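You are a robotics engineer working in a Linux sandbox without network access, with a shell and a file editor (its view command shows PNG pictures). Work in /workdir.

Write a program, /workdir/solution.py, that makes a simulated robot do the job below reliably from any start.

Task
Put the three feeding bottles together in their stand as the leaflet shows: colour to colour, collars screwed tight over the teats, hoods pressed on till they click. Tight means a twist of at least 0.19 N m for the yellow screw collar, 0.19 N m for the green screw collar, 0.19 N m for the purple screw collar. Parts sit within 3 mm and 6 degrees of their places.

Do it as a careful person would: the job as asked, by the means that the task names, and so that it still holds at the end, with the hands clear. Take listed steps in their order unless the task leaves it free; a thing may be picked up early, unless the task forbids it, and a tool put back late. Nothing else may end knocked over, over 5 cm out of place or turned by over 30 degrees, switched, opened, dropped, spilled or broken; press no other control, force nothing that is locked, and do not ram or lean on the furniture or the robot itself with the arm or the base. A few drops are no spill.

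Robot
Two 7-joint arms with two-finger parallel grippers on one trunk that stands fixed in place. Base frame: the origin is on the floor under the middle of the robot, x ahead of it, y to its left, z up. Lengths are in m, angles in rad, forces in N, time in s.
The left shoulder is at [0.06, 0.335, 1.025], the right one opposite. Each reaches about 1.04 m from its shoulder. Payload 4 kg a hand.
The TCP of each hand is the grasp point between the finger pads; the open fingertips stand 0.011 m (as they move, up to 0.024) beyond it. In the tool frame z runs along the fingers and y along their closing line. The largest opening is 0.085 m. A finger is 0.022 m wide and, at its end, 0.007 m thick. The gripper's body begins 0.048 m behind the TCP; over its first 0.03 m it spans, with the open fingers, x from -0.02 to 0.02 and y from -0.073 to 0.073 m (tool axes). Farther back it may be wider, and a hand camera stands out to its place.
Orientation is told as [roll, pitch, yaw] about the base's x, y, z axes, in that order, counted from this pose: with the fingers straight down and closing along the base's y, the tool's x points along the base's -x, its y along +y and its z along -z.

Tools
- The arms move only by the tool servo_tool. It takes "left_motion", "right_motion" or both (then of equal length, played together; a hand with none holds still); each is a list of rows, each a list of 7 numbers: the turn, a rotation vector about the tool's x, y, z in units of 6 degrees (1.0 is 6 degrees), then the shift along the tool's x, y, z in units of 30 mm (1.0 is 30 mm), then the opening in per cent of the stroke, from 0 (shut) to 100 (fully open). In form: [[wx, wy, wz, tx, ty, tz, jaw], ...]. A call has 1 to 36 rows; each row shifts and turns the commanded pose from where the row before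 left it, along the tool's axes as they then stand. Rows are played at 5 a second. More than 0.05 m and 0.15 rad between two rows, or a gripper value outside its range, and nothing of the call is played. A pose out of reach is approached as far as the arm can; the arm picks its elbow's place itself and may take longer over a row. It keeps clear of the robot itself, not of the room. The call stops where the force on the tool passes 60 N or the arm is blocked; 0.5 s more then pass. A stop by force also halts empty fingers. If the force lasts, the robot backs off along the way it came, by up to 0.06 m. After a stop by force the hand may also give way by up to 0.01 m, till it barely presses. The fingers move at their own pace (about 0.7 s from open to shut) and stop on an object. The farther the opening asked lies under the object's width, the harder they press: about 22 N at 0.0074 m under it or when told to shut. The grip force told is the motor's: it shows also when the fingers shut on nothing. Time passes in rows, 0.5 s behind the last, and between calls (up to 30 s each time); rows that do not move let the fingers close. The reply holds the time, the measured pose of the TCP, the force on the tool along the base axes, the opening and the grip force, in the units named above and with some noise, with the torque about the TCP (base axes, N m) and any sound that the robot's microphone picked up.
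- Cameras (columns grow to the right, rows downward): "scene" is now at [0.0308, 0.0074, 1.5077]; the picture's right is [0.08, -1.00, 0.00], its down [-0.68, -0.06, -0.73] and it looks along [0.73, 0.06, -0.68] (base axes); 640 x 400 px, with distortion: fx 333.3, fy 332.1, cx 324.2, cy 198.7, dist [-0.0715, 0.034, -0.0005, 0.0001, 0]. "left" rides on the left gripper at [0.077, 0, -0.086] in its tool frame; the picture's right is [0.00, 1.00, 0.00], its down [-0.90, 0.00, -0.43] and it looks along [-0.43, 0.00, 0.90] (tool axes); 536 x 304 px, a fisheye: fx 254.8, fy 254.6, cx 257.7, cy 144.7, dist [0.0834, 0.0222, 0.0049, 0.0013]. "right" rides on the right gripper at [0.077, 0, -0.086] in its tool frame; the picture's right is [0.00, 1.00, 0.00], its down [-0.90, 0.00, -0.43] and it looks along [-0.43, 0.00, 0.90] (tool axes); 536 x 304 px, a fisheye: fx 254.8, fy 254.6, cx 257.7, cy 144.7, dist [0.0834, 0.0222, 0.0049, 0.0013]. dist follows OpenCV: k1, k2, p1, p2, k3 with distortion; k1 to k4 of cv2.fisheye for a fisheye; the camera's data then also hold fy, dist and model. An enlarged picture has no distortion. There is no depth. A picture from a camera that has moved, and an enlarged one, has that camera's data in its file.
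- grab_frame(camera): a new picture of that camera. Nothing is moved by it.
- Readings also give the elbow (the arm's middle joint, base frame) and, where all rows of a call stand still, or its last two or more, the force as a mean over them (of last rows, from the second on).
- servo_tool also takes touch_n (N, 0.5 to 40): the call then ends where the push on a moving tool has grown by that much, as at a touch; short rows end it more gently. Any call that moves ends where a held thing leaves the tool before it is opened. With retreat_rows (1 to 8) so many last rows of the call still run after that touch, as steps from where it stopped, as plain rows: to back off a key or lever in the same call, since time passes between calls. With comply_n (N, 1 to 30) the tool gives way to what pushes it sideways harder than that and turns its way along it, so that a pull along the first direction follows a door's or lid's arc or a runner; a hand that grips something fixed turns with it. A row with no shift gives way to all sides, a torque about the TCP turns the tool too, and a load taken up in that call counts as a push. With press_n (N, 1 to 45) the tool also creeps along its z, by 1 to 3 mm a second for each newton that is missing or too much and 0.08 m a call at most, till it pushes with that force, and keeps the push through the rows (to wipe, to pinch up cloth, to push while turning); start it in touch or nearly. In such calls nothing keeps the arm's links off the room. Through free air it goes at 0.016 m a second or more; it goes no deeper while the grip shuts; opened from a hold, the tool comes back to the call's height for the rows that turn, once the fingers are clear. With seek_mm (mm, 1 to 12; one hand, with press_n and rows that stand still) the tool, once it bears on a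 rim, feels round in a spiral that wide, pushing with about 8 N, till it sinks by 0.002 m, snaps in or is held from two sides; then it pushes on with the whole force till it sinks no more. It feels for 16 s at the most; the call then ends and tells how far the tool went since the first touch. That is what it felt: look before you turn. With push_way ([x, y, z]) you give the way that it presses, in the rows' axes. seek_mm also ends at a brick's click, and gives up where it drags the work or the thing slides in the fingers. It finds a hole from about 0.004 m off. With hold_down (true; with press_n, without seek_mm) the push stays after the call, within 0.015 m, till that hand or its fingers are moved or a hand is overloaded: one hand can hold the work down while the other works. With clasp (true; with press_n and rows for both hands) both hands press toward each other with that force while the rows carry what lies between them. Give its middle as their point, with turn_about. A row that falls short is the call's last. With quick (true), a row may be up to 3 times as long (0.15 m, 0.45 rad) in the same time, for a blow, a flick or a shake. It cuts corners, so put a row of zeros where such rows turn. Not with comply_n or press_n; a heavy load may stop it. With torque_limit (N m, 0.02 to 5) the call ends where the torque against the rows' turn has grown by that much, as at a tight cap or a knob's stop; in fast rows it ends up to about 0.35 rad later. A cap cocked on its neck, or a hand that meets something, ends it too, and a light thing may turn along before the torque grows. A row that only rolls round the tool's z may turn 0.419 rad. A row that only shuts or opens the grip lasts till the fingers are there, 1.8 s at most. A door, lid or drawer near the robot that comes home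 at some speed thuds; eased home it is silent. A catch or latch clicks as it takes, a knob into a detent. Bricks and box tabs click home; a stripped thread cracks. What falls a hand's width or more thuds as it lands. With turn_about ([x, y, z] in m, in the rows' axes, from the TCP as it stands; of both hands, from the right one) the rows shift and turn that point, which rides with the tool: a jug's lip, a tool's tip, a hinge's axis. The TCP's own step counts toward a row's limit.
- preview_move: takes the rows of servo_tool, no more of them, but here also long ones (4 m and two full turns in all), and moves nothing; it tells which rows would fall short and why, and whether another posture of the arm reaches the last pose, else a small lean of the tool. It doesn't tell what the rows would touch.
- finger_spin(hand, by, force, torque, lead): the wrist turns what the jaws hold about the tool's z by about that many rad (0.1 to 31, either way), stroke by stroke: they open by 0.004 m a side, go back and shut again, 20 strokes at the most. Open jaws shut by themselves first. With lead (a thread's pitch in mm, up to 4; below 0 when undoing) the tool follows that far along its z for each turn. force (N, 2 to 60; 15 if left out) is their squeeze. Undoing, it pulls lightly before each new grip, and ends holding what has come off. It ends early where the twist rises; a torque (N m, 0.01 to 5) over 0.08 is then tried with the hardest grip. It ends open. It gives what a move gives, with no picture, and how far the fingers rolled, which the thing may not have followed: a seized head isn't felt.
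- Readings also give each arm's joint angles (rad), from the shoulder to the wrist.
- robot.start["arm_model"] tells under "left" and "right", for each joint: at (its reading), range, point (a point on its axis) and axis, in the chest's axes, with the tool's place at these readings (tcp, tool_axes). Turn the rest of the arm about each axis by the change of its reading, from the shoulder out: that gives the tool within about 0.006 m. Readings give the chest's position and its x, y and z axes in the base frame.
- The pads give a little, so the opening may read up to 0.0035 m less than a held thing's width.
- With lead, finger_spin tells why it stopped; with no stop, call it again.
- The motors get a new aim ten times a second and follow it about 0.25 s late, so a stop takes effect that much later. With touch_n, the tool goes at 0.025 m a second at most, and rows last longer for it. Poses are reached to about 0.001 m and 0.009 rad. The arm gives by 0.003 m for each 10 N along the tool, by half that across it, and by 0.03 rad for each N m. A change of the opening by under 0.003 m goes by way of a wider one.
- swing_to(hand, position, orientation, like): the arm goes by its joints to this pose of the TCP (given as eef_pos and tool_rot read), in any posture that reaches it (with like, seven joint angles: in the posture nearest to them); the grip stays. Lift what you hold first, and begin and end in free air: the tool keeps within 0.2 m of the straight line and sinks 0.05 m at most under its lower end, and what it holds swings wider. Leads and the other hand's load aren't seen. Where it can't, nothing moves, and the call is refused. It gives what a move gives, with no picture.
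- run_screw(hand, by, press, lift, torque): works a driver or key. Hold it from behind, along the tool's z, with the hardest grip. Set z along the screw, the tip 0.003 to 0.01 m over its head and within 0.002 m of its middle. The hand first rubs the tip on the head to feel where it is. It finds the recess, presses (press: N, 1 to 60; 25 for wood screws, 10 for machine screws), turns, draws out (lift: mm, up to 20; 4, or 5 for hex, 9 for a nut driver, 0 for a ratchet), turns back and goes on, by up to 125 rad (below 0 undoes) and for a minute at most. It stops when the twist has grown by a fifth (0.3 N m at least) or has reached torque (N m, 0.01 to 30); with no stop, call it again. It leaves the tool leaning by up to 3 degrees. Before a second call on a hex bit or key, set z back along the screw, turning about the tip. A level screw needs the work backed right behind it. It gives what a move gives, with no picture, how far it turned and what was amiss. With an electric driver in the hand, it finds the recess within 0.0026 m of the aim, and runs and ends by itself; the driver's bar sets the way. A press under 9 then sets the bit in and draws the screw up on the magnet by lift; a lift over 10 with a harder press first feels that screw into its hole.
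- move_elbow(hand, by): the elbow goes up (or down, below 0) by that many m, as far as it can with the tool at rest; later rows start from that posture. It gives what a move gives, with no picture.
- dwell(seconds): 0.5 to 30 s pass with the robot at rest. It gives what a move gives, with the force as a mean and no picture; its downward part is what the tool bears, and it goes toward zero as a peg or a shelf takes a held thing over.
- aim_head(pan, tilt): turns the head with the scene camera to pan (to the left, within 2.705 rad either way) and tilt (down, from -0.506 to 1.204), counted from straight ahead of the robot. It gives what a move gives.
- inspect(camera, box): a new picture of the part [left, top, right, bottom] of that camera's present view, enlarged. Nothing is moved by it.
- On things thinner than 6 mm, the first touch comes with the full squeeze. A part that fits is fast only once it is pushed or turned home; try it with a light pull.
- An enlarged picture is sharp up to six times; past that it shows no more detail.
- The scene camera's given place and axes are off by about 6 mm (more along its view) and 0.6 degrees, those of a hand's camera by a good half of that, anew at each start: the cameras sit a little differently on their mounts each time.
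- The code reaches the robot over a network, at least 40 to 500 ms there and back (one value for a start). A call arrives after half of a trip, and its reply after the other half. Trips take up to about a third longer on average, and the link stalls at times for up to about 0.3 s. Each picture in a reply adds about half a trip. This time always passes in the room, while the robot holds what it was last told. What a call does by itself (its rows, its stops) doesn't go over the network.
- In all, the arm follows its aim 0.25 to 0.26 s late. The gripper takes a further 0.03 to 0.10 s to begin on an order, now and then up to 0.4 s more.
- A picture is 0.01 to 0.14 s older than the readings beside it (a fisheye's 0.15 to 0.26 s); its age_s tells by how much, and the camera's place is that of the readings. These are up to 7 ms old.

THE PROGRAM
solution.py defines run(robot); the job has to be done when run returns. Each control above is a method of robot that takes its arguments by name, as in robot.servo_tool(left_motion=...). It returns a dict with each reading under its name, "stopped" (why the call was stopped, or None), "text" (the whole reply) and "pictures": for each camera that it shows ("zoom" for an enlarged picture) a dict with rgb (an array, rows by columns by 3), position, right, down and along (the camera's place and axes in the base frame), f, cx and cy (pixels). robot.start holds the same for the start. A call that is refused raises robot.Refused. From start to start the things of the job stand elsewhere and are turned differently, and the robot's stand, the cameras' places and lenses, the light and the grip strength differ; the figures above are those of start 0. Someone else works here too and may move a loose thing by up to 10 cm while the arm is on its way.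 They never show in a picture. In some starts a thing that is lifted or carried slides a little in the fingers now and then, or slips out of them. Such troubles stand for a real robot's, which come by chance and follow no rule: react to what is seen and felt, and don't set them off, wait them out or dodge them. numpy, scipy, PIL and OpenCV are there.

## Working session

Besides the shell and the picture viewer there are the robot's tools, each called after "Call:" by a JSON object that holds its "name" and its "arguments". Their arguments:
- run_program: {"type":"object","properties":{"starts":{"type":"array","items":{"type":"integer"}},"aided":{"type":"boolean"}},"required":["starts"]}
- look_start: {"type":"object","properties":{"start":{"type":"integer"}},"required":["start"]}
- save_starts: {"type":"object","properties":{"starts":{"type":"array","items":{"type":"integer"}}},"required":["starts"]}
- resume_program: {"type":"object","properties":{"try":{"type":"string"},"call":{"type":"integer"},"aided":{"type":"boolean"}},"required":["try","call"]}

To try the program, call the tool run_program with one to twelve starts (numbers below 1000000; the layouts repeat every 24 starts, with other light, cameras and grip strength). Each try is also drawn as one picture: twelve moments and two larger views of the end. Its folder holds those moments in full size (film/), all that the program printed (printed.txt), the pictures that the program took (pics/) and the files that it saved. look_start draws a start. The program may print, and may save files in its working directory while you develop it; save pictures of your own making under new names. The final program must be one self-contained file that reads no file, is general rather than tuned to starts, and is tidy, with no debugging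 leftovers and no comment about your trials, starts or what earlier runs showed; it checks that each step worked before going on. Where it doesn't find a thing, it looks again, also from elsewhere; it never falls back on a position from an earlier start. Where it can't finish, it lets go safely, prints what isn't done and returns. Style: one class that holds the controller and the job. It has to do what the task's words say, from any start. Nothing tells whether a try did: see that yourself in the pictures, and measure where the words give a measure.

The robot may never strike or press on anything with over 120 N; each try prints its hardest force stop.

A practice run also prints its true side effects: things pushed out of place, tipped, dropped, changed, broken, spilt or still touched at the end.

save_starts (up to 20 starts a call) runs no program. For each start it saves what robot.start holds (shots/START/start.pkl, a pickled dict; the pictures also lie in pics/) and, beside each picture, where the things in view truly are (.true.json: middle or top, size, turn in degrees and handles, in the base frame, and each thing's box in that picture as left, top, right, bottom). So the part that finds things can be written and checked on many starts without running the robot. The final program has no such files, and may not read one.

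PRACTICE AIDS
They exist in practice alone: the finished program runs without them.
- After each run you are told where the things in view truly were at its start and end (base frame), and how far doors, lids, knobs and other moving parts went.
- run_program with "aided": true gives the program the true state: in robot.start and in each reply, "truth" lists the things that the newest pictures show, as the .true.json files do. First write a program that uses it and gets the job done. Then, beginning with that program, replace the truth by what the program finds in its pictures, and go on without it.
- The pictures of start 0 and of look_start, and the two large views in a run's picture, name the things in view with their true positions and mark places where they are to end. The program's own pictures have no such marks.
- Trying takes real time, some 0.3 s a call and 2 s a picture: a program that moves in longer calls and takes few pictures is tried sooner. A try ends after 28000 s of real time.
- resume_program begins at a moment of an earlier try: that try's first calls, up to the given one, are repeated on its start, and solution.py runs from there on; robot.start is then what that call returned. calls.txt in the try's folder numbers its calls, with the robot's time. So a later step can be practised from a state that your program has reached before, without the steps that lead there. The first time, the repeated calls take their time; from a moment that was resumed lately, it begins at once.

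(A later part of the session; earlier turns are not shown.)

```bash
cd /workdir; cat src/a_head.py
```

```text
"""Puts three feeding bottles together in their stand, guided by the two hand cameras.

A hand's pose is [x, y, z, heading, lean]: the fingers close along a level line, the camera is on the
side that the heading points to, and the lean tips the fingers from straight down toward that side.
"""
import re
from itertools import product
from types import SimpleNamespace

import cv2
import numpy as np
from scipy.ndimage import map_coordinates
from scipy.optimize import least_squares
from scipy.spatial import ConvexHull, KDTree
from scipy.spatial.transform import Rotation

DEG = np.pi / 180
UP = np.array([0.0, 0.0, 1.0])
HANDS = ("left", "right")
SIDE = {"left": 1, "right": -1}
OTHER = {"left": "right", "right": "left"}
COLOURS = ("yellow", "green", "purple")
KINDS = ("bottle", "teat", "collar", "hood")
COLOURED_THROUGH = ("collar", "hood")
HUES = {"yellow": 80 * DEG, "green": 155 * DEG, "purple": 306 * DEG, None: 73 * DEG}

SHOULDER = np.array([0.06, 0.335, 1.025])
UPPER_ARM, FOREARM, WRIST_TO_TCP = 0.4208, 0.3143, 0.3095
STROKE = 0.085
FINGERS_EDGE = np.array([-0.010, 0.0, 0.024])
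CAMERA = np.array([0.077, 0.0, -0.086])
CAMERA_AXES = Rotation.from_euler("zy", [90, -25.5], degrees=True).as_matrix()
TOOL_AT_ZERO = np.diag([-1.0, 1.0, -1.0])

COUNTER_GUESS = 0.9
RING_SPACING, RING_HEIGHT, HOLE_FLOOR, TRAY_FLOOR, TRAY_RIM = 0.088, 0.0305, 0.008, 0.004, 0.012
TRAVEL_HEIGHT, PARK_HEIGHT = 0.22, 0.32
# The heights between which the pads hold a part that stands close to a tray's rim.
OVER_RIM = (0.0092, 0.014)
HEADINGS, LEANS = np.arange(-130, 131, 10) * DEG, np.arange(0, 49, 6) * DEG
RIGHTING_LEANS = np.arange(-72, 81, 8) * DEG
THREAD_PITCH, COLLAR_HOME = 0.003, 0.0955
# A collar counts as tight once the twist has been over one of these values for so many small steps.
TIGHT_TWISTS = ((3, 0.275), (9, 0.225))

# bulk: (radius, top) of cylinders that enclose the part; width and opening: of the fingers when shut on it and
# when approaching; pads: the heights between which they hold it; seat: its foot over the bottle's when set on;
# entry: how far over its seat the fit gets close; patch: (radius, height) of a circle that has the part's colour;
# waists: the heights at which it is held when it has fallen; rocking: the tilt from which it rights itself.
PARTS = {
    "bottle": SimpleNamespace(bulk=[(0.028, 0.092), (0.022, 0.108)], width=0.056, opening=0.074,
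                              pads=(0.054, 0.082), seat=0.0, entry=0.0225, patch=(0.028, 0.070),
                              waists=(0.066, 0.051, 0.036), rocking=10 * DEG),
    "teat": SimpleNamespace(bulk=[(0.021, 0.007), (0.016, 0.028), (0.007, 0.044)], width=0.032, opening=0.056,
                            pads=(0.0085, 0.019), seat=0.104, entry=0.004, patch=(0.009, 0.014),
                            waists=(0.008,), rocking=25 * DEG),
    "collar": SimpleNamespace(bulk=[(0.028, 0.021)], width=0.056, opening=0.068,
                              pads=(0.002, 0.013), seat=0.0995, entry=0.012, patch=(0.021, 0.019),
                              waists=(0.007,), rocking=40 * DEG),
    "hood": SimpleNamespace(bulk=[(0.028, 0.036), (0.018, 0.046)], width=0.056, opening=0.070,
                            pads=(0.005, 0.019), seat=0.109, entry=0.008, patch=(0.014, 0.024),
                            waists=(0.010,), rocking=27 * DEG),
}

# Half sections of the round things: radius and height in mm, and how that corner shows in a picture.
SMOOTH, CREASE, CLEAR = range(3)
SECTIONS = {
    "ring": [(36.3, 0, CLEAR), (30.55, 0, CLEAR)],
    "bottle": [(0, 0, SMOOTH), (28, 0, SMOOTH), (28.3, 63.8, CREASE), (28.3, 76.8, CREASE), (26.5, 84.5, SMOOTH),
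               (20.5, 93, SMOOTH), (21.8, 98, CREASE), (21.5, 106, CLEAR), (20.5, 108, SMOOTH), (18.5, 108, CLEAR),
               (18.5, 91, SMOOTH), (24, 80, SMOOTH), (0, 80, SMOOTH)],
    "teat": [(0, 0, SMOOTH), (17, 0, SMOOTH), (17, 4, SMOOTH), (20.7, 4, SMOOTH), (20.9, 6.4, CREASE),
             (16.5, 7, SMOOTH), (16.3, 10, CREASE), (16.2, 18.2, SMOOTH), (14.1, 23.7, SMOOTH), (8, 30, SMOOTH),
             (5.7, 34, SMOOTH), (5.7, 38, SMOOTH), (6.4, 41.2, SMOOTH), (4, 44.2, CREASE), (0, 44.2, SMOOTH)],
    "collar": [(22, 0, CREASE), (27.9, 0, CREASE), (27.6, 14, CREASE), (25, 14, SMOOTH), (24.9, 19.3, CREASE),
               (23.5, 21, CREASE), (17, 21, CREASE), (17, 16, SMOOTH), (22, 16, SMOOTH)],
    "hood": [(0, 0, SMOOTH), (28.2, 0, CLEAR), (28.1, 17.5, SMOOTH), (25.1, 33.2, SMOOTH), (22, 37.5, SMOOTH),
             (18, 41, SMOOTH), (13, 43.5, SMOOTH), (8, 45, SMOOTH), (0, 46, SMOOTH)],
}

# The rounds of a match: how much the edges are blurred, how many guesses are kept and how many each one begets.
MATCH_ROUNDS = ((0.0012, 24, 20), (0.0008, 24, 20), (0.0006, 12, 20), (0.0004, 6, 30), (0.0002, 2, 60),
                (0.0001, 1, 100), (0.00005, 1, 100))
ROUGH_ROUNDS = ((0.002, 5, 20), (0.0012, 3, 20), (0.0008, 1, 40))
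POOR_MATCH, FAIR_MATCH, GOOD_MATCH = 0.17, 0.25, 0.31
HEAVIEST = 0.8
MOST_TROUBLES = 22


def axes(heading, lean):
    """The tool's axes as columns; the angles may be arrays."""
    heading, lean = np.broadcast_arrays(heading, lean)
    ch, sh, cl, sl = np.cos(heading), np.sin(heading), np.cos(lean), np.sin(lean)
    rows = [[cl * ch, sh, sl * ch], [cl * sh, -ch, sl * sh], [sl, 0 * sl, -cl]]
    return np.moveaxis(np.array(rows), (0, 1), (-2, -1))


def level(heading):
    return np.stack([np.cos(heading), np.sin(heading), 0 * heading], -1)


def tallness(kind):
    return max(height for _, height, _ in SECTIONS[kind]) / 1000


def middle(part):
    return part.foot + part.axis * tallness(part.kind) / 2


def tilt(part):
    return np.arccos(np.clip(part.axis[2], -1, 1))


def has_fallen(part):
    return tilt(part) > 15 * DEG


def underside(kind, axis):
    """How far the lowest point of a part with this axis lies under its foot."""
    return max(radius * np.hypot(*axis[:2]) - height * axis[2] for radius, height, _ in SECTIONS[kind]) / 1000


def attitudes(kind):
    """Directions that the axis of a dropped part may have, close enough together to start a match from."""
    tilts, around = ((0, 90), 16) if kind == "bottle" else ((0, 40, 80, 115, 150, 180), 10.5)
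    return [np.cos(down) * UP + np.sin(down) * way for down in np.array(tilts) * DEG
            for way in level(np.linspace(0, 2 * np.pi, max(int(around * np.sin(down)), 1), endpoint=False))]


def altered(thing, **changes):
    return SimpleNamespace(**{**vars(thing), **changes})


def named(part):
    return f"{part.colour} {part.kind}" if part.colour else part.kind


def cylinders(part):
    """Upright cylinders (x, y, radius, top) that enclose a part."""
    bulk = PARTS[part.kind].bulk
    if not has_fallen(part):
        return [[*part.foot[:2], radius, part.foot[2] + top] for radius, top in bulk]
    centres = part.foot + np.outer([0.15, 0.5, 0.85], part.axis * tallness(part.kind))
    return [[x, y, bulk[0][0], z + bulk[0][0] * max(np.sin(tilt(part)), 0.25)] for x, y, z in centres]


def apart(a, b):
    """The level distance between two points."""
    return np.linalg.norm((a - b)[..., :2], axis=-1)


def unit(vectors):
    return vectors / np.maximum(np.linalg.norm(vectors, axis=-1, keepdims=True), 1e-12)


def dot(a, b):
    return np.sum(a * b, -1)


def square_to(direction):
    """Two unit vectors at right angles to this one and to each other."""
    return np.linalg.svd(direction[None])[2][1:]


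def wrapped(angle):
    return (angle + np.pi) % (2 * np.pi) - np.pi


def lifted(pose, by):
    return pose + np.array([0, 0, by, 0, 0])


def at_height(pose, z):
    pose = np.array(pose, float)
    pose[..., 2] = z
    return pose


def in_steps(poses, step, turn):
    """Closely spaced poses along the straight lines from the first pose through the others."""
    steps = []
    for start, goal in zip(poses, poses[1:]):
        count = int(max(np.linalg.norm((goal - start)[:3]) / step, np.hypot(*(goal - start)[3:]) / turn)) + 1
        steps.extend(np.linspace(start, goal, count + 1)[1:])
    return steps


def excess(value, limit, unit):
    """A cost that grows once the value is over its limit."""
    return (np.maximum(value - limit, 0) / unit) ** 2


def fingertip(opening):
    """How far the fingertips stand beyond the TCP."""
    return np.interp(opening, [0, 0.032, 0.056, 0.072, STROKE], [0.024, 0.0232, 0.020, 0.016, 0.011])


def hand_boxes(opening):
    """Boxes (low corner, high corner) in the tool frame that enclose the hand."""
    gap, tip = opening / 2, fingertip(opening)
    link = 0.060 + 0.15 * opening
    finger = [((-0.011, gap, tip - 0.006), (0.011, gap + 0.007, tip)),
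              ((-0.011, gap, tip - 0.040), (0.011, gap + 0.0135, tip - 0.006)),
              ((-0.015, gap, tip - 0.055), (0.015, gap + 0.031, tip - 0.040)),
              ((-0.019, 0.020, -0.085), (0.019, max(link, gap + 0.031), tip - 0.055))]
    mirrored = [((a[0], -b[1], a[2]), (b[0], -a[1], b[2])) for a, b in finger]
    rest = [((-0.019, -0.020, -0.100), (0.019, 0.020, -0.046)),
            ((-0.035, -0.035, -0.200), (0.035, 0.035, -0.097)),
            ((-0.054, -0.016, -0.116), (-0.030, 0.016, -0.079)),
            ((0.035, -0.006, -0.120), (0.068, 0.006, -0.100)),
            ((0.066, -0.012, -0.110), (0.094, 0.012, -0.079)),
            ((0.035, -0.045, -0.162), (0.080, 0.045, -0.135)),
            ((-0.042, -0.042, -0.350), (0.042, 0.042, -0.200))]
    return np.array(finger + mirrored + rest)


def hand_points(opening):
    """Points on the edges of the hand's boxes, in the tool frame."""
    points = []
    for low, high in hand_boxes(opening):
        spacing = 0.015 if high[2] > -0.09 else 0.03
        ticks = [np.linspace(a, b, int((b - a) / spacing) + 2) for a, b in zip(low, high)]
        grid = np.array(list(product(*ticks)))
        points.append(grid[(np.isclose(grid, low) | np.isclose(grid, high)).sum(1) >= 2])
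    return np.concatenate(points)


def placed(points, poses):
    """Tool-frame points in the base frame, for each pose."""
    return poses[..., None, :3] + points @ np.swapaxes(axes(poses[..., 3], poses[..., 4]), -1, -2)


def grasp_poses(foot, pads, width, heading, lean):
    """Poses that hold an upright round part with the pads' lowest corner at pads[0] above its foot."""
    heading, lean = np.broadcast_arrays(heading, lean)
    half, slope = (pads[1] - pads[0]) / 2, np.tan(np.maximum(lean, 1e-3))
    ahead = np.minimum(half / slope, 0.022 / np.cos(lean) - half * slope)
    corner = foot + pads[0] * UP - level(heading) * ((ahead - half * slope) / 2)[..., None]
    tcp = corner - axes(heading, lean) @ np.array([-0.011, 0, fingertip(width)])
    return np.concatenate([tcp, heading[..., None], lean[..., None]], -1)


def hindrance(blocked, headings):
    """A cost for closing the fingers along a line on which they have come down on something before."""
    return sum(weight * np.cos(headings - heading) ** 2 for heading, weight in blocked)


def bearing(hand, point):
    return np.arctan2(point[..., 1] - SIDE[hand] * SHOULDER[1], point[..., 0] - SHOULDER[0])


def posture(hand, poses, flipped=False):
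    """Joint angles with the elbow up (the wrist bent the other way if flipped), and the wrist from the shoulder."""
    mirror = np.array([1, SIDE[hand], 1])
    tool = axes(poses[..., 3], poses[..., 4])
    x, z = tool[..., 0] * mirror, tool[..., 2] * mirror
    wrist = poses[..., :3] * mirror - WRIST_TO_TCP * z - SHOULDER
    span, turn = np.linalg.norm(wrist, axis=-1), np.arctan2(wrist[..., 1], wrist[..., 0])
    elbow = np.arccos(np.clip((span ** 2 - UPPER_ARM ** 2 - FOREARM ** 2) / (2 * UPPER_ARM * FOREARM), -1, 1))
    rise = np.arcsin(wrist[..., 2] / span) + np.arctan2(FOREARM * np.sin(elbow), UPPER_ARM + FOREARM * np.cos(elbow))
    forearm = level(turn) * np.cos(rise - elbow)[..., None] + UP * np.sin(rise - elbow)[..., None]
    across = level(turn + np.pi / 2)
    under = np.cross(across, forearm)
    sign = -1 if flipped else 1
    twist = np.arctan2(sign * dot(z, across), sign * dot(z, under))
    hinge = across * np.cos(twist)[..., None] - under * np.sin(twist)[..., None]
    roll = np.arctan2(-dot(x, hinge), -dot(x, np.cross(hinge, z)))
    bend = sign * np.arccos(np.clip(dot(z, forearm), -1, 1))
    return np.stack([-turn, np.pi / 2 - rise, 0 * turn, elbow, twist, bend, roll], -1), wrist


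def strain(hand, poses, flipped=False):
    """How awkward the poses are for the arm: 0 where they are easy, infinite where they are out of reach."""
    joints, wrist = posture(hand, poses, flipped)
    span, out = np.linalg.norm(wrist, axis=-1), np.hypot(wrist[..., 0], wrist[..., 1])
    twist, bend, roll = np.moveaxis(np.abs(joints[..., 4:]), -1, 0)
    cost = (excess(span, 0.69, 0.02) + excess(-out, -0.37, 0.1 if flipped else 0.035) + excess(-bend, -0.6, 0.2)
            + excess(bend, 1.85, 0.1) + excess(twist, 1.2, 0.5) + excess(roll, 1.6, 0.5))
    able = (span < 0.725) & (span > 0.27) & (bend > 0.25) & (bend < 1.98) & (twist < 2.3) & (roll < 2.5)
    return np.where(able, cost, np.inf)


def raised(hand, poses, z):
    """The poses at that height, leaning as much more as the arm needs to reach them."""
    poses = np.repeat(np.array(poses, float)[None], 13, 0)
    more = np.arange(13).reshape(-1, *[1] * (poses.ndim - 2))
    poses[..., 2] = z
    poses[..., 4] += 3 * DEG * more
    best = np.argmin(np.minimum(strain(hand, poses), 1e3) + 0.5 * more, 0)
    return np.take_along_axis(poses, best[None, ..., None], 0)[0]


def route(hand, start, goal):
    """Poses that lead from one high pose to another: straight if the arm can do that, else at one steady lean."""
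    ways = [[goal]] + [[np.r_[start[:4], lean], np.r_[goal[:4], lean], goal] for lean in (start[4], goal[4], 20 * DEG)]
    return min(ways, key=lambda way: np.isinf(strain(hand, np.array(in_steps([start, *way], 0.02, 0.07)))).sum())


def fisheye(seen, lens):
    """The pixels at which points, given in the camera's axes, appear in its whole view."""
    out = np.maximum(np.hypot(seen[..., 0], seen[..., 1]), 1e-9)
    angle = np.arctan2(out, seen[..., 2])
    radius = angle * np.polyval([*lens["dist"][::-1], 1], angle ** 2)
    return seen[..., :2] * (radius / out)[..., None] * [lens["f"], lens["fy"]] + [lens["cx"], lens["cy"]]


def fisheye_rays(pixels, lens):
    """The directions, in the camera's axes, of what appears at these pixels of its whole view."""
    flat, angles = (pixels - [lens["cx"], lens["cy"]]) / [lens["f"], lens["fy"]], np.linspace(0, 1.4, 300)
    angle = np.interp(apart(flat, 0), angles * np.polyval([*lens["dist"][::-1], 1], angles ** 2), angles)
    return np.column_stack([unit(flat) * np.sin(angle)[:, None], np.cos(angle)])


def chroma(rgb, colour):
    """How strongly white-balanced pixels have this colour's hue, and how far they are off it."""
    red, green, blue = np.moveaxis(np.log(rgb + 0.04), -1, 0)
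    a, b, hue = red - green, (red + green) / 2 - blue, HUES[colour]
    return a * np.cos(hue) + b * np.sin(hue), b * np.cos(hue) - a * np.sin(hue)


def tint(rgb, colour):
    """How much the pixels look like this colour; the teats, which have none, are a pale yellow."""
    strength, off = chroma(rgb, colour)
    like = strength - 1.5 * np.abs(off)
    return np.nan_to_num(like if colour else np.minimum(like, 0.75 - 1.5 * like)).astype(np.float32)


def look_up(image, pixels, outside=0.0):
    """The image's values at these pixels (column, row)."""
    flat = pixels.reshape(-1, pixels.shape[-2], 2).astype(np.float32)
    values = cv2.remap(image, flat, None, cv2.INTER_LINEAR, borderValue=(outside,) * 3)
    return values.reshape(*pixels.shape[:-1], *image.shape[2:])


def peaks(points, merit, least):
    """The best few of these grid points at which the merit has a peak."""
    merit = cv2.GaussianBlur(merit, (0, 0), 1.2)
    top = (merit == cv2.dilate(merit, np.ones((19, 19)))) & (merit > least)
    return list(points[top][np.argsort(-merit[top])][:8])


def edge_field(rgb):
    """The picture's sharp edges, all about equally strong, as the cosine and sine of twice their normal's angle."""
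    mix = np.array([[1 / 3, 1 / 3, 1 / 3], [1, -1, 0], [0.6, 0.6, -1.2]], np.float32)
    down, right = np.gradient(cv2.GaussianBlur(np.sqrt(rgb + 0.02) @ mix.T, (0, 0), 1.0), axis=(0, 1))
    slope = np.sqrt(np.sum(right ** 2 + down ** 2, -1)) + 1e-6
    ridge = np.maximum(slope - cv2.GaussianBlur(slope, (0, 0), 2.5), 0)
    weight = ridge / (cv2.dilate(ridge, np.ones((5, 5))) + 0.003) / slope ** 2
    return np.stack([np.sum(right ** 2 - down ** 2, -1), 2 * dot(right, down)], -1) * weight[..., None]


def outline(kind, foot, axis, eye):
    """Points on the edges that an eye sees of a round thing, and the directions of these edges."""
    corners, shows = np.array(SECTIONS[kind])[:, :2] / 1000, np.array(SECTIONS[kind])[:, 2]
    eye_up = (eye - foot) @ axis
    toward = unit(eye - foot - eye_up * axis + 1e-9 * level(0.3))
    eye_out = (eye - foot) @ toward
    sides = np.roll(corners, -1, 0) - corners
    normals = unit(sides[:, ::-1] * [1, -1])
    edges = []
    for k, (radius, height) in enumerate(corners):
        angles = np.linspace(0, 2 * np.pi, int(radius / 0.0003), endpoint=False)
        before, after = normals[[k - 1, k]] @ [eye_out * np.cos(angles) - radius, eye_up - height + 0 * angles] > 0
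        convex = normals[k - 1] @ sides[k] < 0
        angles = angles[[(before != after) & convex, before | after, angles >= 0][int(shows[k])]]
        edges += [(radius * out + height * UP, np.cross(UP, out), shows[k] == CLEAR) for out in level(angles)]
        grazing = normals[k] @ [radius, height - eye_up] / max(normals[k, 0] * eye_out, 1e-9)
        if abs(grazing) < 1 and normals[k, 0] > 0:
            count = int(np.linalg.norm(sides[k]) / 0.002) + 1
            for out, part in product(level(np.arccos(grazing) * np.array([1, -1])), (np.arange(count) + 0.5) / count):
                side = sides[k, 0] * out + sides[k, 1] * UP
                edges.append((radius * out + height * UP + part * side, unit(side), False))
    points, directions, clear = map(np.array, zip(*edges))
    solid = cv2.fillPoly(np.zeros((480, 160), np.uint8), [np.round(corners * 4000).astype(np.int32)], 1)
    rays = points[:, None] + unit([eye_out, 0, eye_up] - points)[:, None] * np.arange(0.001, 0.1, 0.001)[:, None]
    inside = map_coordinates(cv2.erode(solid, np.ones((5, 5))), [rays[..., 2] * 4000, apart(rays, 0) * 4000], order=0)
    seen = clear | ~inside.any(1)
    frame = np.array([toward, np.cross(axis, toward), axis])
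    return foot + points[seen] @ frame, directions[seen] @ frame


def freedom(shifts, turns=()):
    """The ways in which a thing may be out of place, each by its likely size: rows of shift and rotation vector."""
    return np.array([[*shift, 0, 0, 0] for shift in shifts] + [[0, 0, 0, *turn] for turn in turns])


def stand_rings(x, y, z, heading):
    return np.array([x, y, z]) + np.outer([-1, 0, 1], RING_SPACING * level(heading))
```

```bash
cd /workdir; cat src/c_move.py
```

```text
class BottleJob:
    """The controller of both arms, and the job."""

    def __init__(self, robot):
        self.robot = robot
        self.state = robot.start
        self.jaw = {hand: STROKE for hand in HANDS}
        self.mount = {hand: np.zeros(6) for hand in HANDS}
        self.midway = {hand: [0.0] for hand in HANDS}
        self.white = {hand: np.full(3, 200.0) for hand in HANDS}
        self.parked = set()
        self.stuck = set()
        self.table = COUNTER_GUESS
        self.rings = {}
        self.calibrated = False
        self.parts = []
        self.clutter = KDTree(np.empty((0, 3)))
        self.vacated = []
        self.last_seen = None
        self.searches = 0
        self.fitted = {}
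        self.tight = set()
        self.held = None
        self.clicked = False
        self.troubles = 0

    @staticmethod
    def require(condition, trouble):
        if not condition:
            raise RuntimeError(trouble)

    # ------------------------------------------------------------------ motion

    def command(self, control, **arguments):
        """Gives a motion command, hears a hood click on or spring off, and notices if the held part is lost."""
        self.state = control(**arguments)
        for sound in re.findall(r"\b(?:snap|pop)\b", self.state["text"]):
            self.clicked = sound == "snap"
        held = self.held
        if held and ("left the tool" in (self.state["stopped"] or "")
                     or self.state[held.hand + "_opening"] < PARTS[held.part.kind].width / 4):
            held.part.foot, self.held = self.held_part().foot, None
            self.forget(held.part)
            raise RuntimeError(f"the {named(held.part)} slipped out of the fingers")

    def frame(self, hand):
        turn = Rotation.from_euler("xyz", self.state[hand + "_tool_rot"]).as_matrix()
        return np.array(self.state[hand + "_eef_pos"]), turn @ TOOL_AT_ZERO

    def pose(self, hand):
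        tcp, tool = self.frame(hand)
        heading = np.arctan2(tool[0, 1], -tool[1, 1])
        if abs(heading) > 2.4 and heading * SIDE[hand] * self.state[hand + "_joint angles"][6] > 0:
            heading -= 2 * np.pi * np.sign(heading)
        return np.array([*tcp, heading, np.arctan2(tool[2, 0], -tool[2, 2])])

    def centred(self, hand, poses):
        """The poses with the point that the camera has seen midway between the fingers in the TCP's place."""
        poses = np.array(poses)
        poses[..., :3] -= axes(poses[..., 3], poses[..., 4])[..., 1] * np.median(self.midway[hand])
        return poses

    def rows(self, hand, poses, rest):
        """The servo rows that lead from the measured pose through these poses and then stand still."""
        tcp, tool = self.frame(hand)
        rows = []
        for pose in poses:
            turned = axes(*pose[3:])
            turn = Rotation.from_matrix(tool.T @ turned).as_rotvec()
            rows.append([*turn / (6 * DEG), *tool.T @ (pose[:3] - tcp) / 0.03])
            tcp, tool = pose[:3], turned
        return [[*map(float, row), 100 * self.jaw[hand] / STROKE] for row in rows + [[0] * 6] * rest]

    def play(self, hand, poses, rest=0, **options):
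        """Takes the hand through closely spaced poses; tells whether it got there unhindered."""
        self.parked.discard(hand)
        size = 36 - rest
        for i in range(0, max(len(poses), 1), size):
            rows = self.rows(hand, poses[i:i + size], rest if i + size >= len(poses) else 0)
            self.command(self.robot.servo_tool, **{hand + "_motion": rows}, **options)
            if self.state["stopped"] or "out of reach" in self.state["text"]:
                return False
        return True

    def move(self, hand, *goals, step=0.044, rest=0, **options):
        """Takes the hand in straight lines from goal to goal, gently if it carries something."""
        step, turn = (min(step, 0.012), 0.07) if self.held and self.held.hand == hand else (step, 0.13)
        return self.play(hand, in_steps([self.pose(hand), *goals], step, turn), rest, **options)

    def go(self, hand, *goals, **options):
        """A move through free air, which has to arrive."""
        self.move(hand, *goals, **options)
        self.require(not self.state["stopped"], f"the {hand} hand was stopped on its way")
        miss = self.pose(hand) - goals[-1]
        if np.linalg.norm(miss[:3]) > 0.012 or np.abs(miss[3:]).max() > 0.05:
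            self.stuck.add(hand)
            raise RuntimeError(f"the {hand} hand did not get where it was sent")

    def set_jaw(self, hand, opening):
        self.jaw[hand] = opening
        self.play(hand, [], rest=1)
        return self.state[hand + "_opening"]

    def swing(self, hand, pose, flipped=False):
        """Brings the arm by its joints into the elbow-up posture for this pose."""
        turn = Rotation.from_matrix(axes(*pose[3:]) @ TOOL_AT_ZERO).as_euler("xyz")
        self.parked.discard(hand)
        try:
            self.command(self.robot.swing_to, hand=hand, position=pose[:3].tolist(), orientation=turn.tolist(),
                         like=posture(hand, pose, flipped)[0].tolist())
        except self.robot.Refused:
            self.go(hand, pose)

    def hub(self, hand):
        return np.array([0.48, SIDE[hand] * 0.33, self.table + PARK_HEIGHT - 0.02, 0, 5 * DEG])

    def level_hub(self, hand):
        return np.array([0.62, SIDE[hand] * 0.25, self.table + PARK_HEIGHT - 0.03, -SIDE[hand] * 12 * DEG, 76 * DEG])

    def climb(self, hand, pose):
        """Poses straight above the given one, up to the height for travelling."""
        top = self.table + TRAVEL_HEIGHT
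        return [raised(hand, pose, z) for z in (pose[2] + 0.05, pose[2] + 0.10) if z < top - 0.02] + (
            [raised(hand, pose, top)] if pose[2] < top - 0.005 else [])

    def way(self, hand, goal):
        """The poses that lead up from where the hand is, across over the top of everything and down to the goal."""
        up = [self.hub(hand)] if hand in self.parked else self.climb(hand, self.pose(hand))
        down = self.climb(hand, goal)[::-1] + [goal]
        return up + route(hand, up[-1] if up else self.pose(hand), down[0]) + down[1:]

    def park(self, hand):
        if hand in self.parked:
            return
        aside = np.array([0.34, SIDE[hand] * 0.63, self.table + PARK_HEIGHT, SIDE[hand] * 30 * DEG, 0])
        self.straighten(hand)
        self.go(hand, *self.way(hand, self.hub(hand)), aside)
        self.parked.add(hand)

    def straighten(self, hand):
        """Brings the arm back to its usual posture if it has got stuck or has wound itself up."""
        joints = self.state[hand + "_joint angles"]
        if hand in self.stuck or abs(joints[2]) > 1.2 or abs(joints[4]) > 2.4 or joints[5] < 0:
            self.move(hand, *self.way(hand, self.hub(hand)))
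            self.require(not self.state["stopped"], f"the {hand} hand was stopped on its way")
            self.stuck.discard(hand)
            self.swing(hand, self.hub(hand))

    def travel(self, hand, goal, **options):
        """Takes the hand to the goal with the other hand out of the way."""
        self.park(OTHER[hand])
        self.straighten(hand)
        self.go(hand, *self.way(hand, goal), **options)

    def home_in(self, hand, goal, point, drops):
        """Comes down on the goal in steps, each correcting where the given tool-frame point stands.

        The arm wanders a little with every move, so small sideways misses are averaged rather than chased.
        """
        aim = goal[:3] + axes(*goal[3:]) @ point
        for count, drop in enumerate(drops):
            tcp, tool = self.frame(hand)
            miss = aim + drop * UP - (tcp + tool @ point)
            if np.linalg.norm(miss[:2]) < 0.0015:
                miss[:2] /= count + 2
            if np.linalg.norm(miss) > 0.0005 and not self.shift(hand, miss, rest=1, touch_n=4):
                return False
        return True

    def shift(self, hand, by, step=0.01, rest=0, **options):
        """Moves the hand in a straight line, without turning it; tells whether it got there unhindered."""
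        count = int(np.linalg.norm(by) / step) + 1
        jaw = 100 * self.jaw[hand] / STROKE
        row = [0, 0, 0, *map(float, self.frame(hand)[1].T @ by / count / 0.03), jaw]
        self.command(self.robot.servo_tool, **{hand + "_motion": [row] * count + [[0] * 6 + [jaw]] * rest}, **options)
        return not self.state["stopped"] and "out of reach" not in self.state["text"]

    # ---------------------------------------------------------------- planning

    def obstacles(self, but=()):
        """The stand and the parts as upright cylinders: x, y, radius, top."""
        ends = self.rings[COLOURS[0]], self.rings[COLOURS[-1]]
        found = [[*centre[:2], 0.045, centre[2]] for centre in np.linspace(*ends, 7)]
        for part in self.parts:
            if not any(part is other for other in but):
                found += cylinders(part)
        return np.array(found)

    def clearance(self, points, obstacles):
        """The least distance from each set of points to the obstacles."""
        least = np.full(points.shape[:-2], 1.0)
        low, high = points.reshape(-1, 3).min(0), points.reshape(-1, 3).max(0)
        for x, y, radius, top in obstacles:
            if (low[:2] - 0.08 < [x, y]).all() and (high[:2] + 0.08 > [x, y]).all():
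                out = np.hypot(points[..., 0] - x, points[..., 1] - y) - radius
                over = points[..., 2] - top
                gap = np.hypot(np.maximum(out, 0), np.maximum(over, 0)) + np.minimum(np.maximum(out, over), 0)
                least = np.minimum(least, gap.min(-1))
        return least

    def overhang(self, points):
        """A cost for coming near the clutter, or reaching out beyond the job's things, where more of it may stand."""
        places = [part.foot[:2] for part in self.parts] + [place[:2] for place in self.vacated]
        places += [(ring + 0.07 * way)[:2] for ring in self.rings.values() for way in level(np.arange(8) * np.pi / 4)]
        hull = ConvexHull(places + [(0, -0.9), (0, 0.9), (0.38, -0.7), (0.38, 0.7)]).equations
        beyond = (points[..., :2] @ hull[:, :2].T + hull[:, 2]).max(-1)
        allowed = np.interp(points[..., 2] - self.table, [0.16, 0.18, 0.28, 0.30], [0.025, 0.05, 0.05, 0.13])
        gap = self.clutter.query(points, distance_upper_bound=0.055)[0].min(-1)
        return excess(beyond - allowed, 0, 0.02).max(-1) + excess(-gap, -0.055, 0.006)

    def crowding(self, poses, opening, but=()):
        """A cost for how near the hand comes to things in these poses; infinite where it would touch them."""
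        points = placed(hand_points(opening), poses)
        gap = self.clearance(points, self.obstacles(but))
        return np.where(gap > 0.002, excess(-gap, -0.016, 0.005) + self.overhang(points), np.inf)

    def parts_at(self, place):
        return [part for part in self.parts if apart(part.foot, place) < 0.02]

    def stack(self, colour):
        return [part for (_, place), part in self.fitted.items() if place == colour]

    def effort(self, hand, poses, opening, straight, but):
        """A cost for coming down to each pose and going up again, the lowest stretch without leaning further."""
        heights = poses[..., 2] + 0.05, poses[..., 2] + 0.10, self.table + TRAVEL_HEIGHT
        above = [raised(hand, poses, z) for z in heights]
        cost = np.max([strain(hand, way) for way in (poses, lifted(poses, straight), *above)], 0)
        cost += ((above[-1][..., 4] - poses[..., 4]) / (15 * DEG)) ** 2
        able = np.isfinite(cost)
        if able.any():
            cost[able] += np.max([self.crowding(way[able], opening, but) for way in (poses, *above[:2])], 0)
        return cost

    def grasps(self, hand, kind, foot, straight, but, blocked=()):
        """For each lean, the best pose to hold such a part standing at this foot, and its cost."""
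        shape = PARTS[kind]
        headings = bearing(hand, foot) + HEADINGS
        pads = np.maximum(shape.pads, OVER_RIM) if blocked else shape.pads
        poses = grasp_poses(foot, pads, shape.width, headings, LEANS[:, None])
        cost = self.effort(hand, poses, shape.opening, straight, but) + 0.1 * HEADINGS ** 2
        cost += hindrance(blocked, headings)
        return poses[np.arange(len(LEANS)), cost.argmin(1)], cost.min(1)

    def plan_carry(self, part, goal, below, hands=HANDS):
        """The hand and the two poses, of equal lean, that take a standing part to the goal most easily."""
        plans = []
        for hand in hands:
            picks, pick_cost = self.grasps(hand, part.kind, part.foot, 0.02, self.parts_at(part.foot), part.blocked)
            puts, put_cost = self.grasps(hand, part.kind, goal, 0.05, [part, *below])
            between = np.linspace(*raised(hand, [picks, puts], self.table + TRAVEL_HEIGHT), 5)
            cost = pick_cost + put_cost + 0.5 * strain(hand, between).max(0) + (LEANS / (25 * DEG)) ** 2
            if part.kind == "bottle":
                # At a greater lean the camera looks into the bottle's mouth and cannot see it tilt in the fingers.
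                cost += excess(LEANS, 18 * DEG, 4 * DEG)
            best = cost.argmin()
            plans.append(SimpleNamespace(hand=hand, pick=picks[best], put=puts[best], goal=goal, cost=cost[best]))
        return min(plans, key=lambda plan: plan.cost)

    def pinches(self, hand, part, points, headings, floors):
        """Poses, by point, heading and lean, that have the point between the pads.

        With them: how far each was raised to keep the fingertips over that point's floor and the hand over
        a tray's rim, and its cost.
        """
        shape, girth = PARTS[part.kind], 2 * PARTS[part.kind].bulk[0][0]
        heading, lean = np.broadcast_arrays(headings[..., None], RIGHTING_LEANS)
        tcp = points[:, None, None] - axes(heading, lean)[..., 2] * (fingertip(girth) - 0.009)
        corners = hand_points(girth)
        floors = np.where(corners[:, 2] > -0.03, floors[:, None, None, None], self.table + TRAY_RIM + 0.002)
        lift = np.maximum((floors - axes(0, RIGHTING_LEANS)[:, 2] @ corners.T).max(-1) - tcp[..., 2], 0)
        poses = np.concatenate([tcp + lift[..., None] * UP, heading[..., None], lean[..., None]], -1)
        return poses, lift, self.effort(hand, poses, shape.opening, 0.02, [part]) + ((lean - 8 * DEG) / (35 * DEG)) ** 2

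    def righting_picks(self, hand, part):
        """The poses in which this hand can take a fallen part, and their costs.

        The fingers close across its axis, or askew if there is no room for that; beside the stand, they can
        take a bottle by its upper half.
        """
        shape, inverted = PARTS[part.kind], tilt(part) > 165 * DEG
        centre = part.foot + shape.waists[0] * part.axis
        under = [top for *spot, radius, top in self.obstacles([part])
                 if top < centre[2] and apart(centre[:2], spot) < radius + 0.01]
        floor = max(part.foot[2] - underside(part.kind, part.axis) + 0.004, max(under, default=0) + 0.002,
                    self.table + TRAY_RIM + 0.0015 if part.blocked else 0)
        askews = [0] if inverted else [0, 12, -12] if part.kind == "bottle" else [0, 22, -22, 45, -45, 67, -67, 90]
        floors = {floor, max(floor, self.table + RING_HEIGHT + 0.001) if part.kind == "bottle" else floor}
        waist, askew, floors = np.array(list(product(shape.waists, np.array(askews) * DEG, floors))).T
        points = part.foot + np.outer(waist + (tallness(part.kind) / 2 - waist) * np.sin(askew) ** 2, part.axis)
        ahead = bearing(hand, points)[:, None]
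        lengthwise = wrapped(np.arctan2(part.axis[1], part.axis[0]) + askew[:, None] + [0, np.pi] - ahead)
        poses, lift, cost = self.pinches(hand, part, points, ahead + (HEADINGS if inverted else lengthwise), floors)
        cost += (lift / 0.006) ** 2 + (70 * (shape.waists[0] - waist + np.abs(askew)))[:, None, None]
        cost += hindrance(part.blocked, poses[..., 3])
        able = np.isfinite(cost) & (lift < 0.014)
        return poses[able], cost[able]

    def righting_puts(self, hand, part):
        """The poses in which this hand can let go of a part over a free place, those places, and the costs.

        Each has three costs: if the part will stand, and if it will lie pointing with or against the heading
        and has to be taken again.
        """
        def risk(place):
            """A part may roll when it is let go: a tray holds it, and the counter's edge is on the robot's side."""
            return 2 * (place[2] < self.table + 0.002) + excess(self.rings[COLOURS[1]][0] - place[0], 0, 0.04)

        shape, length = PARTS[part.kind], tallness(part.kind)
        places = np.array(sorted(self.free_places(part), key=lambda place: risk(place) - SIDE[hand] * 5 * place[1])[:5])
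        headings = bearing(hand, places)[:, None] + HEADINGS[1::2]
        points = places + max(shape.waists[0], 0.028) * UP
        poses, lift, cost = self.pinches(hand, part, points, headings, places[:, 2])
        cost += (lift * length / 0.0006) ** 2 + np.array([risk(place) for place in places])[:, None, None]
        ends = places[:, None, None] + level(headings)[:, :, None] * np.linspace(-0.7, 0.7, 5)[:, None] * length
        room = excess(-self.clearance(ends + 0.005 * UP, self.obstacles([part])), -shape.bulk[0][0] - 0.02, 0.005)
        again = [cost + np.minimum(cost[..., np.abs(RIGHTING_LEANS - lean).argmin()] + room, 40)[..., None]
                 for lean in (-24 * DEG, 56 * DEG)]
        able = np.isfinite(cost)
        return poses[able], places[np.nonzero(able)[0]], [each[able] for each in (cost, *again)]

    def plan_righting(self, part, hands=HANDS):
        """The hand, and the poses in which it takes a fallen part and lets go of it as nearly upright as it can."""
        shape, plans = PARTS[part.kind], [SimpleNamespace(cost=np.inf)]
        for hand in hands if self.free_places(part) else ():
            picks, pick_cost = self.righting_picks(hand, part)
            puts, places, (standing, ahead, back) = self.righting_puts(hand, part)
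            slope = np.copysign(tilt(part), level(picks[:, 3]) @ part.axis)
            left = wrapped((slope + picks[:, 4])[:, None] - puts[:, 4])
            lying = np.where(left > 0, ahead, back) + 60 + np.minimum((np.abs(left) / DEG - 84) ** 2 / 30, 30)
            cost = pick_cost[:, None] + np.minimum(standing + 2 * (left / shape.rocking) ** 6, lying)
            i, k = np.unravel_index(np.argsort(cost, None)[:3000], cost.shape)
            if len(i):
                between = np.linspace(*raised(hand, [picks[i], puts[k]], self.table + TRAVEL_HEIGHT), 9)
                total = cost[i, k] + 0.5 * strain(hand, between).max(0)
                i, k = i[total.argmin()], k[total.argmin()]
                plans.append(SimpleNamespace(hand=hand, pick=picks[i], put=puts[k], goal=places[k], cost=total.min()))
                self.note(f"plan {hand} left {left[i, k] / DEG:.0f} pick cost {pick_cost[i]:.0f} total {total.min():.0f}")
        return min(plans, key=lambda plan: plan.cost)

    def plan_easing(self, part, hands=HANDS):
        """The hand and the pose to pull on a part, and the pose in which the other hand presses on its tray."""
        floor, plans = self.table + TRAY_FLOOR, [SimpleNamespace(cost=np.inf)]
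        spots = np.array([at_height(part.foot + unit(place - part.foot) * distance, floor)
                          for place in self.vacated + [other.foot for other in self.loose()]
                          for distance in (0.07, 0.085, 0.10, 0.115)
                          if abs(place[2] - floor) < 0.002 and distance < apart(place, part.foot) < 0.25])
        for hand in hands if len(spots) else ():
            holder = OTHER[hand]
            spot, heading, lean = map(np.array, zip(*product(spots, HEADINGS[::2], LEANS[4::2])))
            heading += bearing(holder, spot)
            presses = np.column_stack([spot - axes(heading, lean) @ FINGERS_EDGE, heading, lean])
            effort = self.effort(holder, presses, 0.0, 0.02, []) + (apart(spot, part.foot) / 0.025) ** 2
            best = np.argsort(effort)[:150]
            above = raised(holder, presses[best], self.table + TRAVEL_HEIGHT)
            points = np.concatenate(placed(hand_points(0.0), np.linspace(presses[best], above, 4)), 1)
            for pick, cost in zip(*self.grasps(hand, part.kind, part.foot, 0.05, [part], part.blocked)):
                gap = np.minimum(*(self.gap_to_hand(points, lifted(pick, by), fingers=True) for by in (0, 0.04)))
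                wrist, other_wrist = (pose[..., 1] - WRIST_TO_TCP * axes(pose[..., 3], pose[..., 4])[..., 1, 2]
                                      for pose in (pick, above))
                total = cost + effort[best] + (pick[4] / (6 * DEG)) ** 2
                total += np.where(gap > 0.006, excess(-gap, -0.02, 0.005), np.inf)
                total += excess(SIDE[hand] * (other_wrist - wrist), -0.25, 0.02)
                press = presses[best[total.argmin()]]
                plans.append(SimpleNamespace(hand=hand, pick=pick, press=press, cost=total.min()))
        return min(plans, key=lambda plan: plan.cost)

    def plan_view(self, hand, target, height, slants, tilts, like, unlike=None):
        """A pose at that height, near the given one, from which the camera sees the target.

        The line of sight is to slant from the vertical by an angle within slants, and to pass the tool's z
        on the fingers' side by an angle within tilts. Given another camera place, it is to differ from that one's.
        """
        headings = bearing(hand, target) + np.arange(-120, 121, 10) * DEG
        grid = np.array(list(product(headings, np.arange(0, 51, 5) * DEG, np.linspace(*tilts, 5) * DEG)))
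        slant = grid[:, 1] - grid[:, 2]
        wanted = (np.abs(slant) >= slants[0] * DEG - 1e-6) & (np.abs(slant) <= slants[1] * DEG + 1e-6)
        (heading, lean, _), slant = grid[wanted].T, slant[wanted]
        offset = axes(heading, lean) @ CAMERA
        drop = self.table + height + offset[:, 2] - target[2]
        camera = target + UP * drop[:, None] - level(heading) * (drop * np.tan(slant))[:, None]
        poses = np.column_stack([camera - offset, heading, lean])
        cost = strain(hand, poses) + 0.5 * np.sum((poses[:, 3:] - like[3:]) ** 2, 1)
        cost += self.overhang(placed(hand_points(STROKE)[::3], poses))
        others = self.obstacles(self.parts_at(target))
        sight = target + np.linspace(0.1, 0.6, 11)[:, None] * (camera - target)[:, None]
        cost += excess(-self.clearance(sight, others[others[:, 3] > target[2] + 0.02].reshape(-1, 4)), -0.04, 0.01)
        if unlike is not None:
            cost += excess(unit(camera - target) @ unit(unlike - target), np.cos(30 * DEG), 0.02)
        return poses[cost.argmin()]

    def plan_twist(self, colour):
        """Which hand holds the bottle from the side, and between which poses the other one turns the collar."""
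        bottle, collar = self.fitted["bottle", colour], self.fitted["collar", colour]
        stack, shape, plans = self.stack(colour), PARTS["collar"], []
        for hand in HANDS:
            headings = bearing(hand, collar.foot) + np.arange(-130, 131, 5) * DEG
            leans = np.array([0, 5, 10, 15, 20, 27, 34]) * DEG
            turns = grasp_poses(collar.foot, (0.0, 0.013), shape.width, headings, leans[:, None])
            cost = np.maximum(strain(hand, turns), strain(hand, lifted(turns, 0.01)))
            above = raised(hand, turns, self.table + TRAVEL_HEIGHT)
            overhead = np.minimum(strain(hand, above), 1e3) + (above[..., 4] - turns[..., 4]) / (3 * DEG)
            able = np.isfinite(cost)
            if not able.any():
                continue
            cost[able] += self.crowding(turns[able], shape.opening, stack)
            points = hand_points(shape.opening)
            points[points[:, 0] > 0.06, 2] += 0.015
            points = placed(points, turns[able])
            for hold in self.holds(OTHER[hand], bottle, stack):
                total = cost.copy()
                gap = self.gap_to_hand(points, hold.pose)
                total[able] += np.where(gap > 0.006, excess(-gap, -0.016, 0.005), np.inf)
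                for steps in (20, 18, 16, 14, 12, 10, 8, 6):
                    worst = np.lib.stride_tricks.sliding_window_view(total, steps + 1, axis=1).max(-1)
                    worst += (leans[:, None] / (15 * DEG)) ** 2
                    i, k = np.unravel_index(worst.argmin(), worst.shape)
                    entry = k + np.argmin((total[i] + overhead[i])[k:k + steps + 1])
                    plans.append(SimpleNamespace(hand=hand, hold=hold, headings=(headings[k + steps], headings[k]),
                                                 entry=headings[entry], lean=leans[i],
                                                 cost=worst[i, k] + hold.cost + 60 / steps))
        return min(plans, key=lambda plan: plan.cost, default=SimpleNamespace(cost=np.inf))

    def holds(self, hand, bottle, stack):
        """The best few ways for this hand to hold the bottle from the side."""
        heading, lean = np.array(list(product(np.arange(-90, 91, 6) * DEG, np.array([68, 73, 78]) * DEG))).T
        along = axes(heading, lean)[:, :, 2]
        poses = np.column_stack([bottle.foot + 0.062 * UP - 0.008 * along, heading, lean])
        backs = poses - np.column_stack([0.07 * along, 0 * along[:, :2]])
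        crowding = np.maximum(self.crowding(poses, PARTS["collar"].opening, stack),
                              self.crowding(backs, PARTS["collar"].opening, stack))
        cost = crowding + 0.3 * np.maximum(strain(hand, poses, True), strain(hand, lifted(backs, 0.1), True))
        cost += excess(SIDE[hand] * heading, 0.2, 0.2) + heading ** 2
        return [SimpleNamespace(pose=poses[i], back=backs[i], cost=cost[i])
                for i in np.argsort(cost)[:12] if np.isfinite(cost[i])]

    def gap_to_hand(self, points, pose, fingers=False):
        """The least distance from each set of points to a hand that holds a part, with its fingers or without."""
        local = (points - pose[:3]) @ axes(*pose[3:])
        boxes = hand_boxes(PARTS["bottle"].width)[0 if fingers else 8:]
        return np.min([np.linalg.norm(np.maximum(np.maximum(low - local, local - high), 0), axis=-1).min(-1)
                       for low, high in boxes], 0)
```

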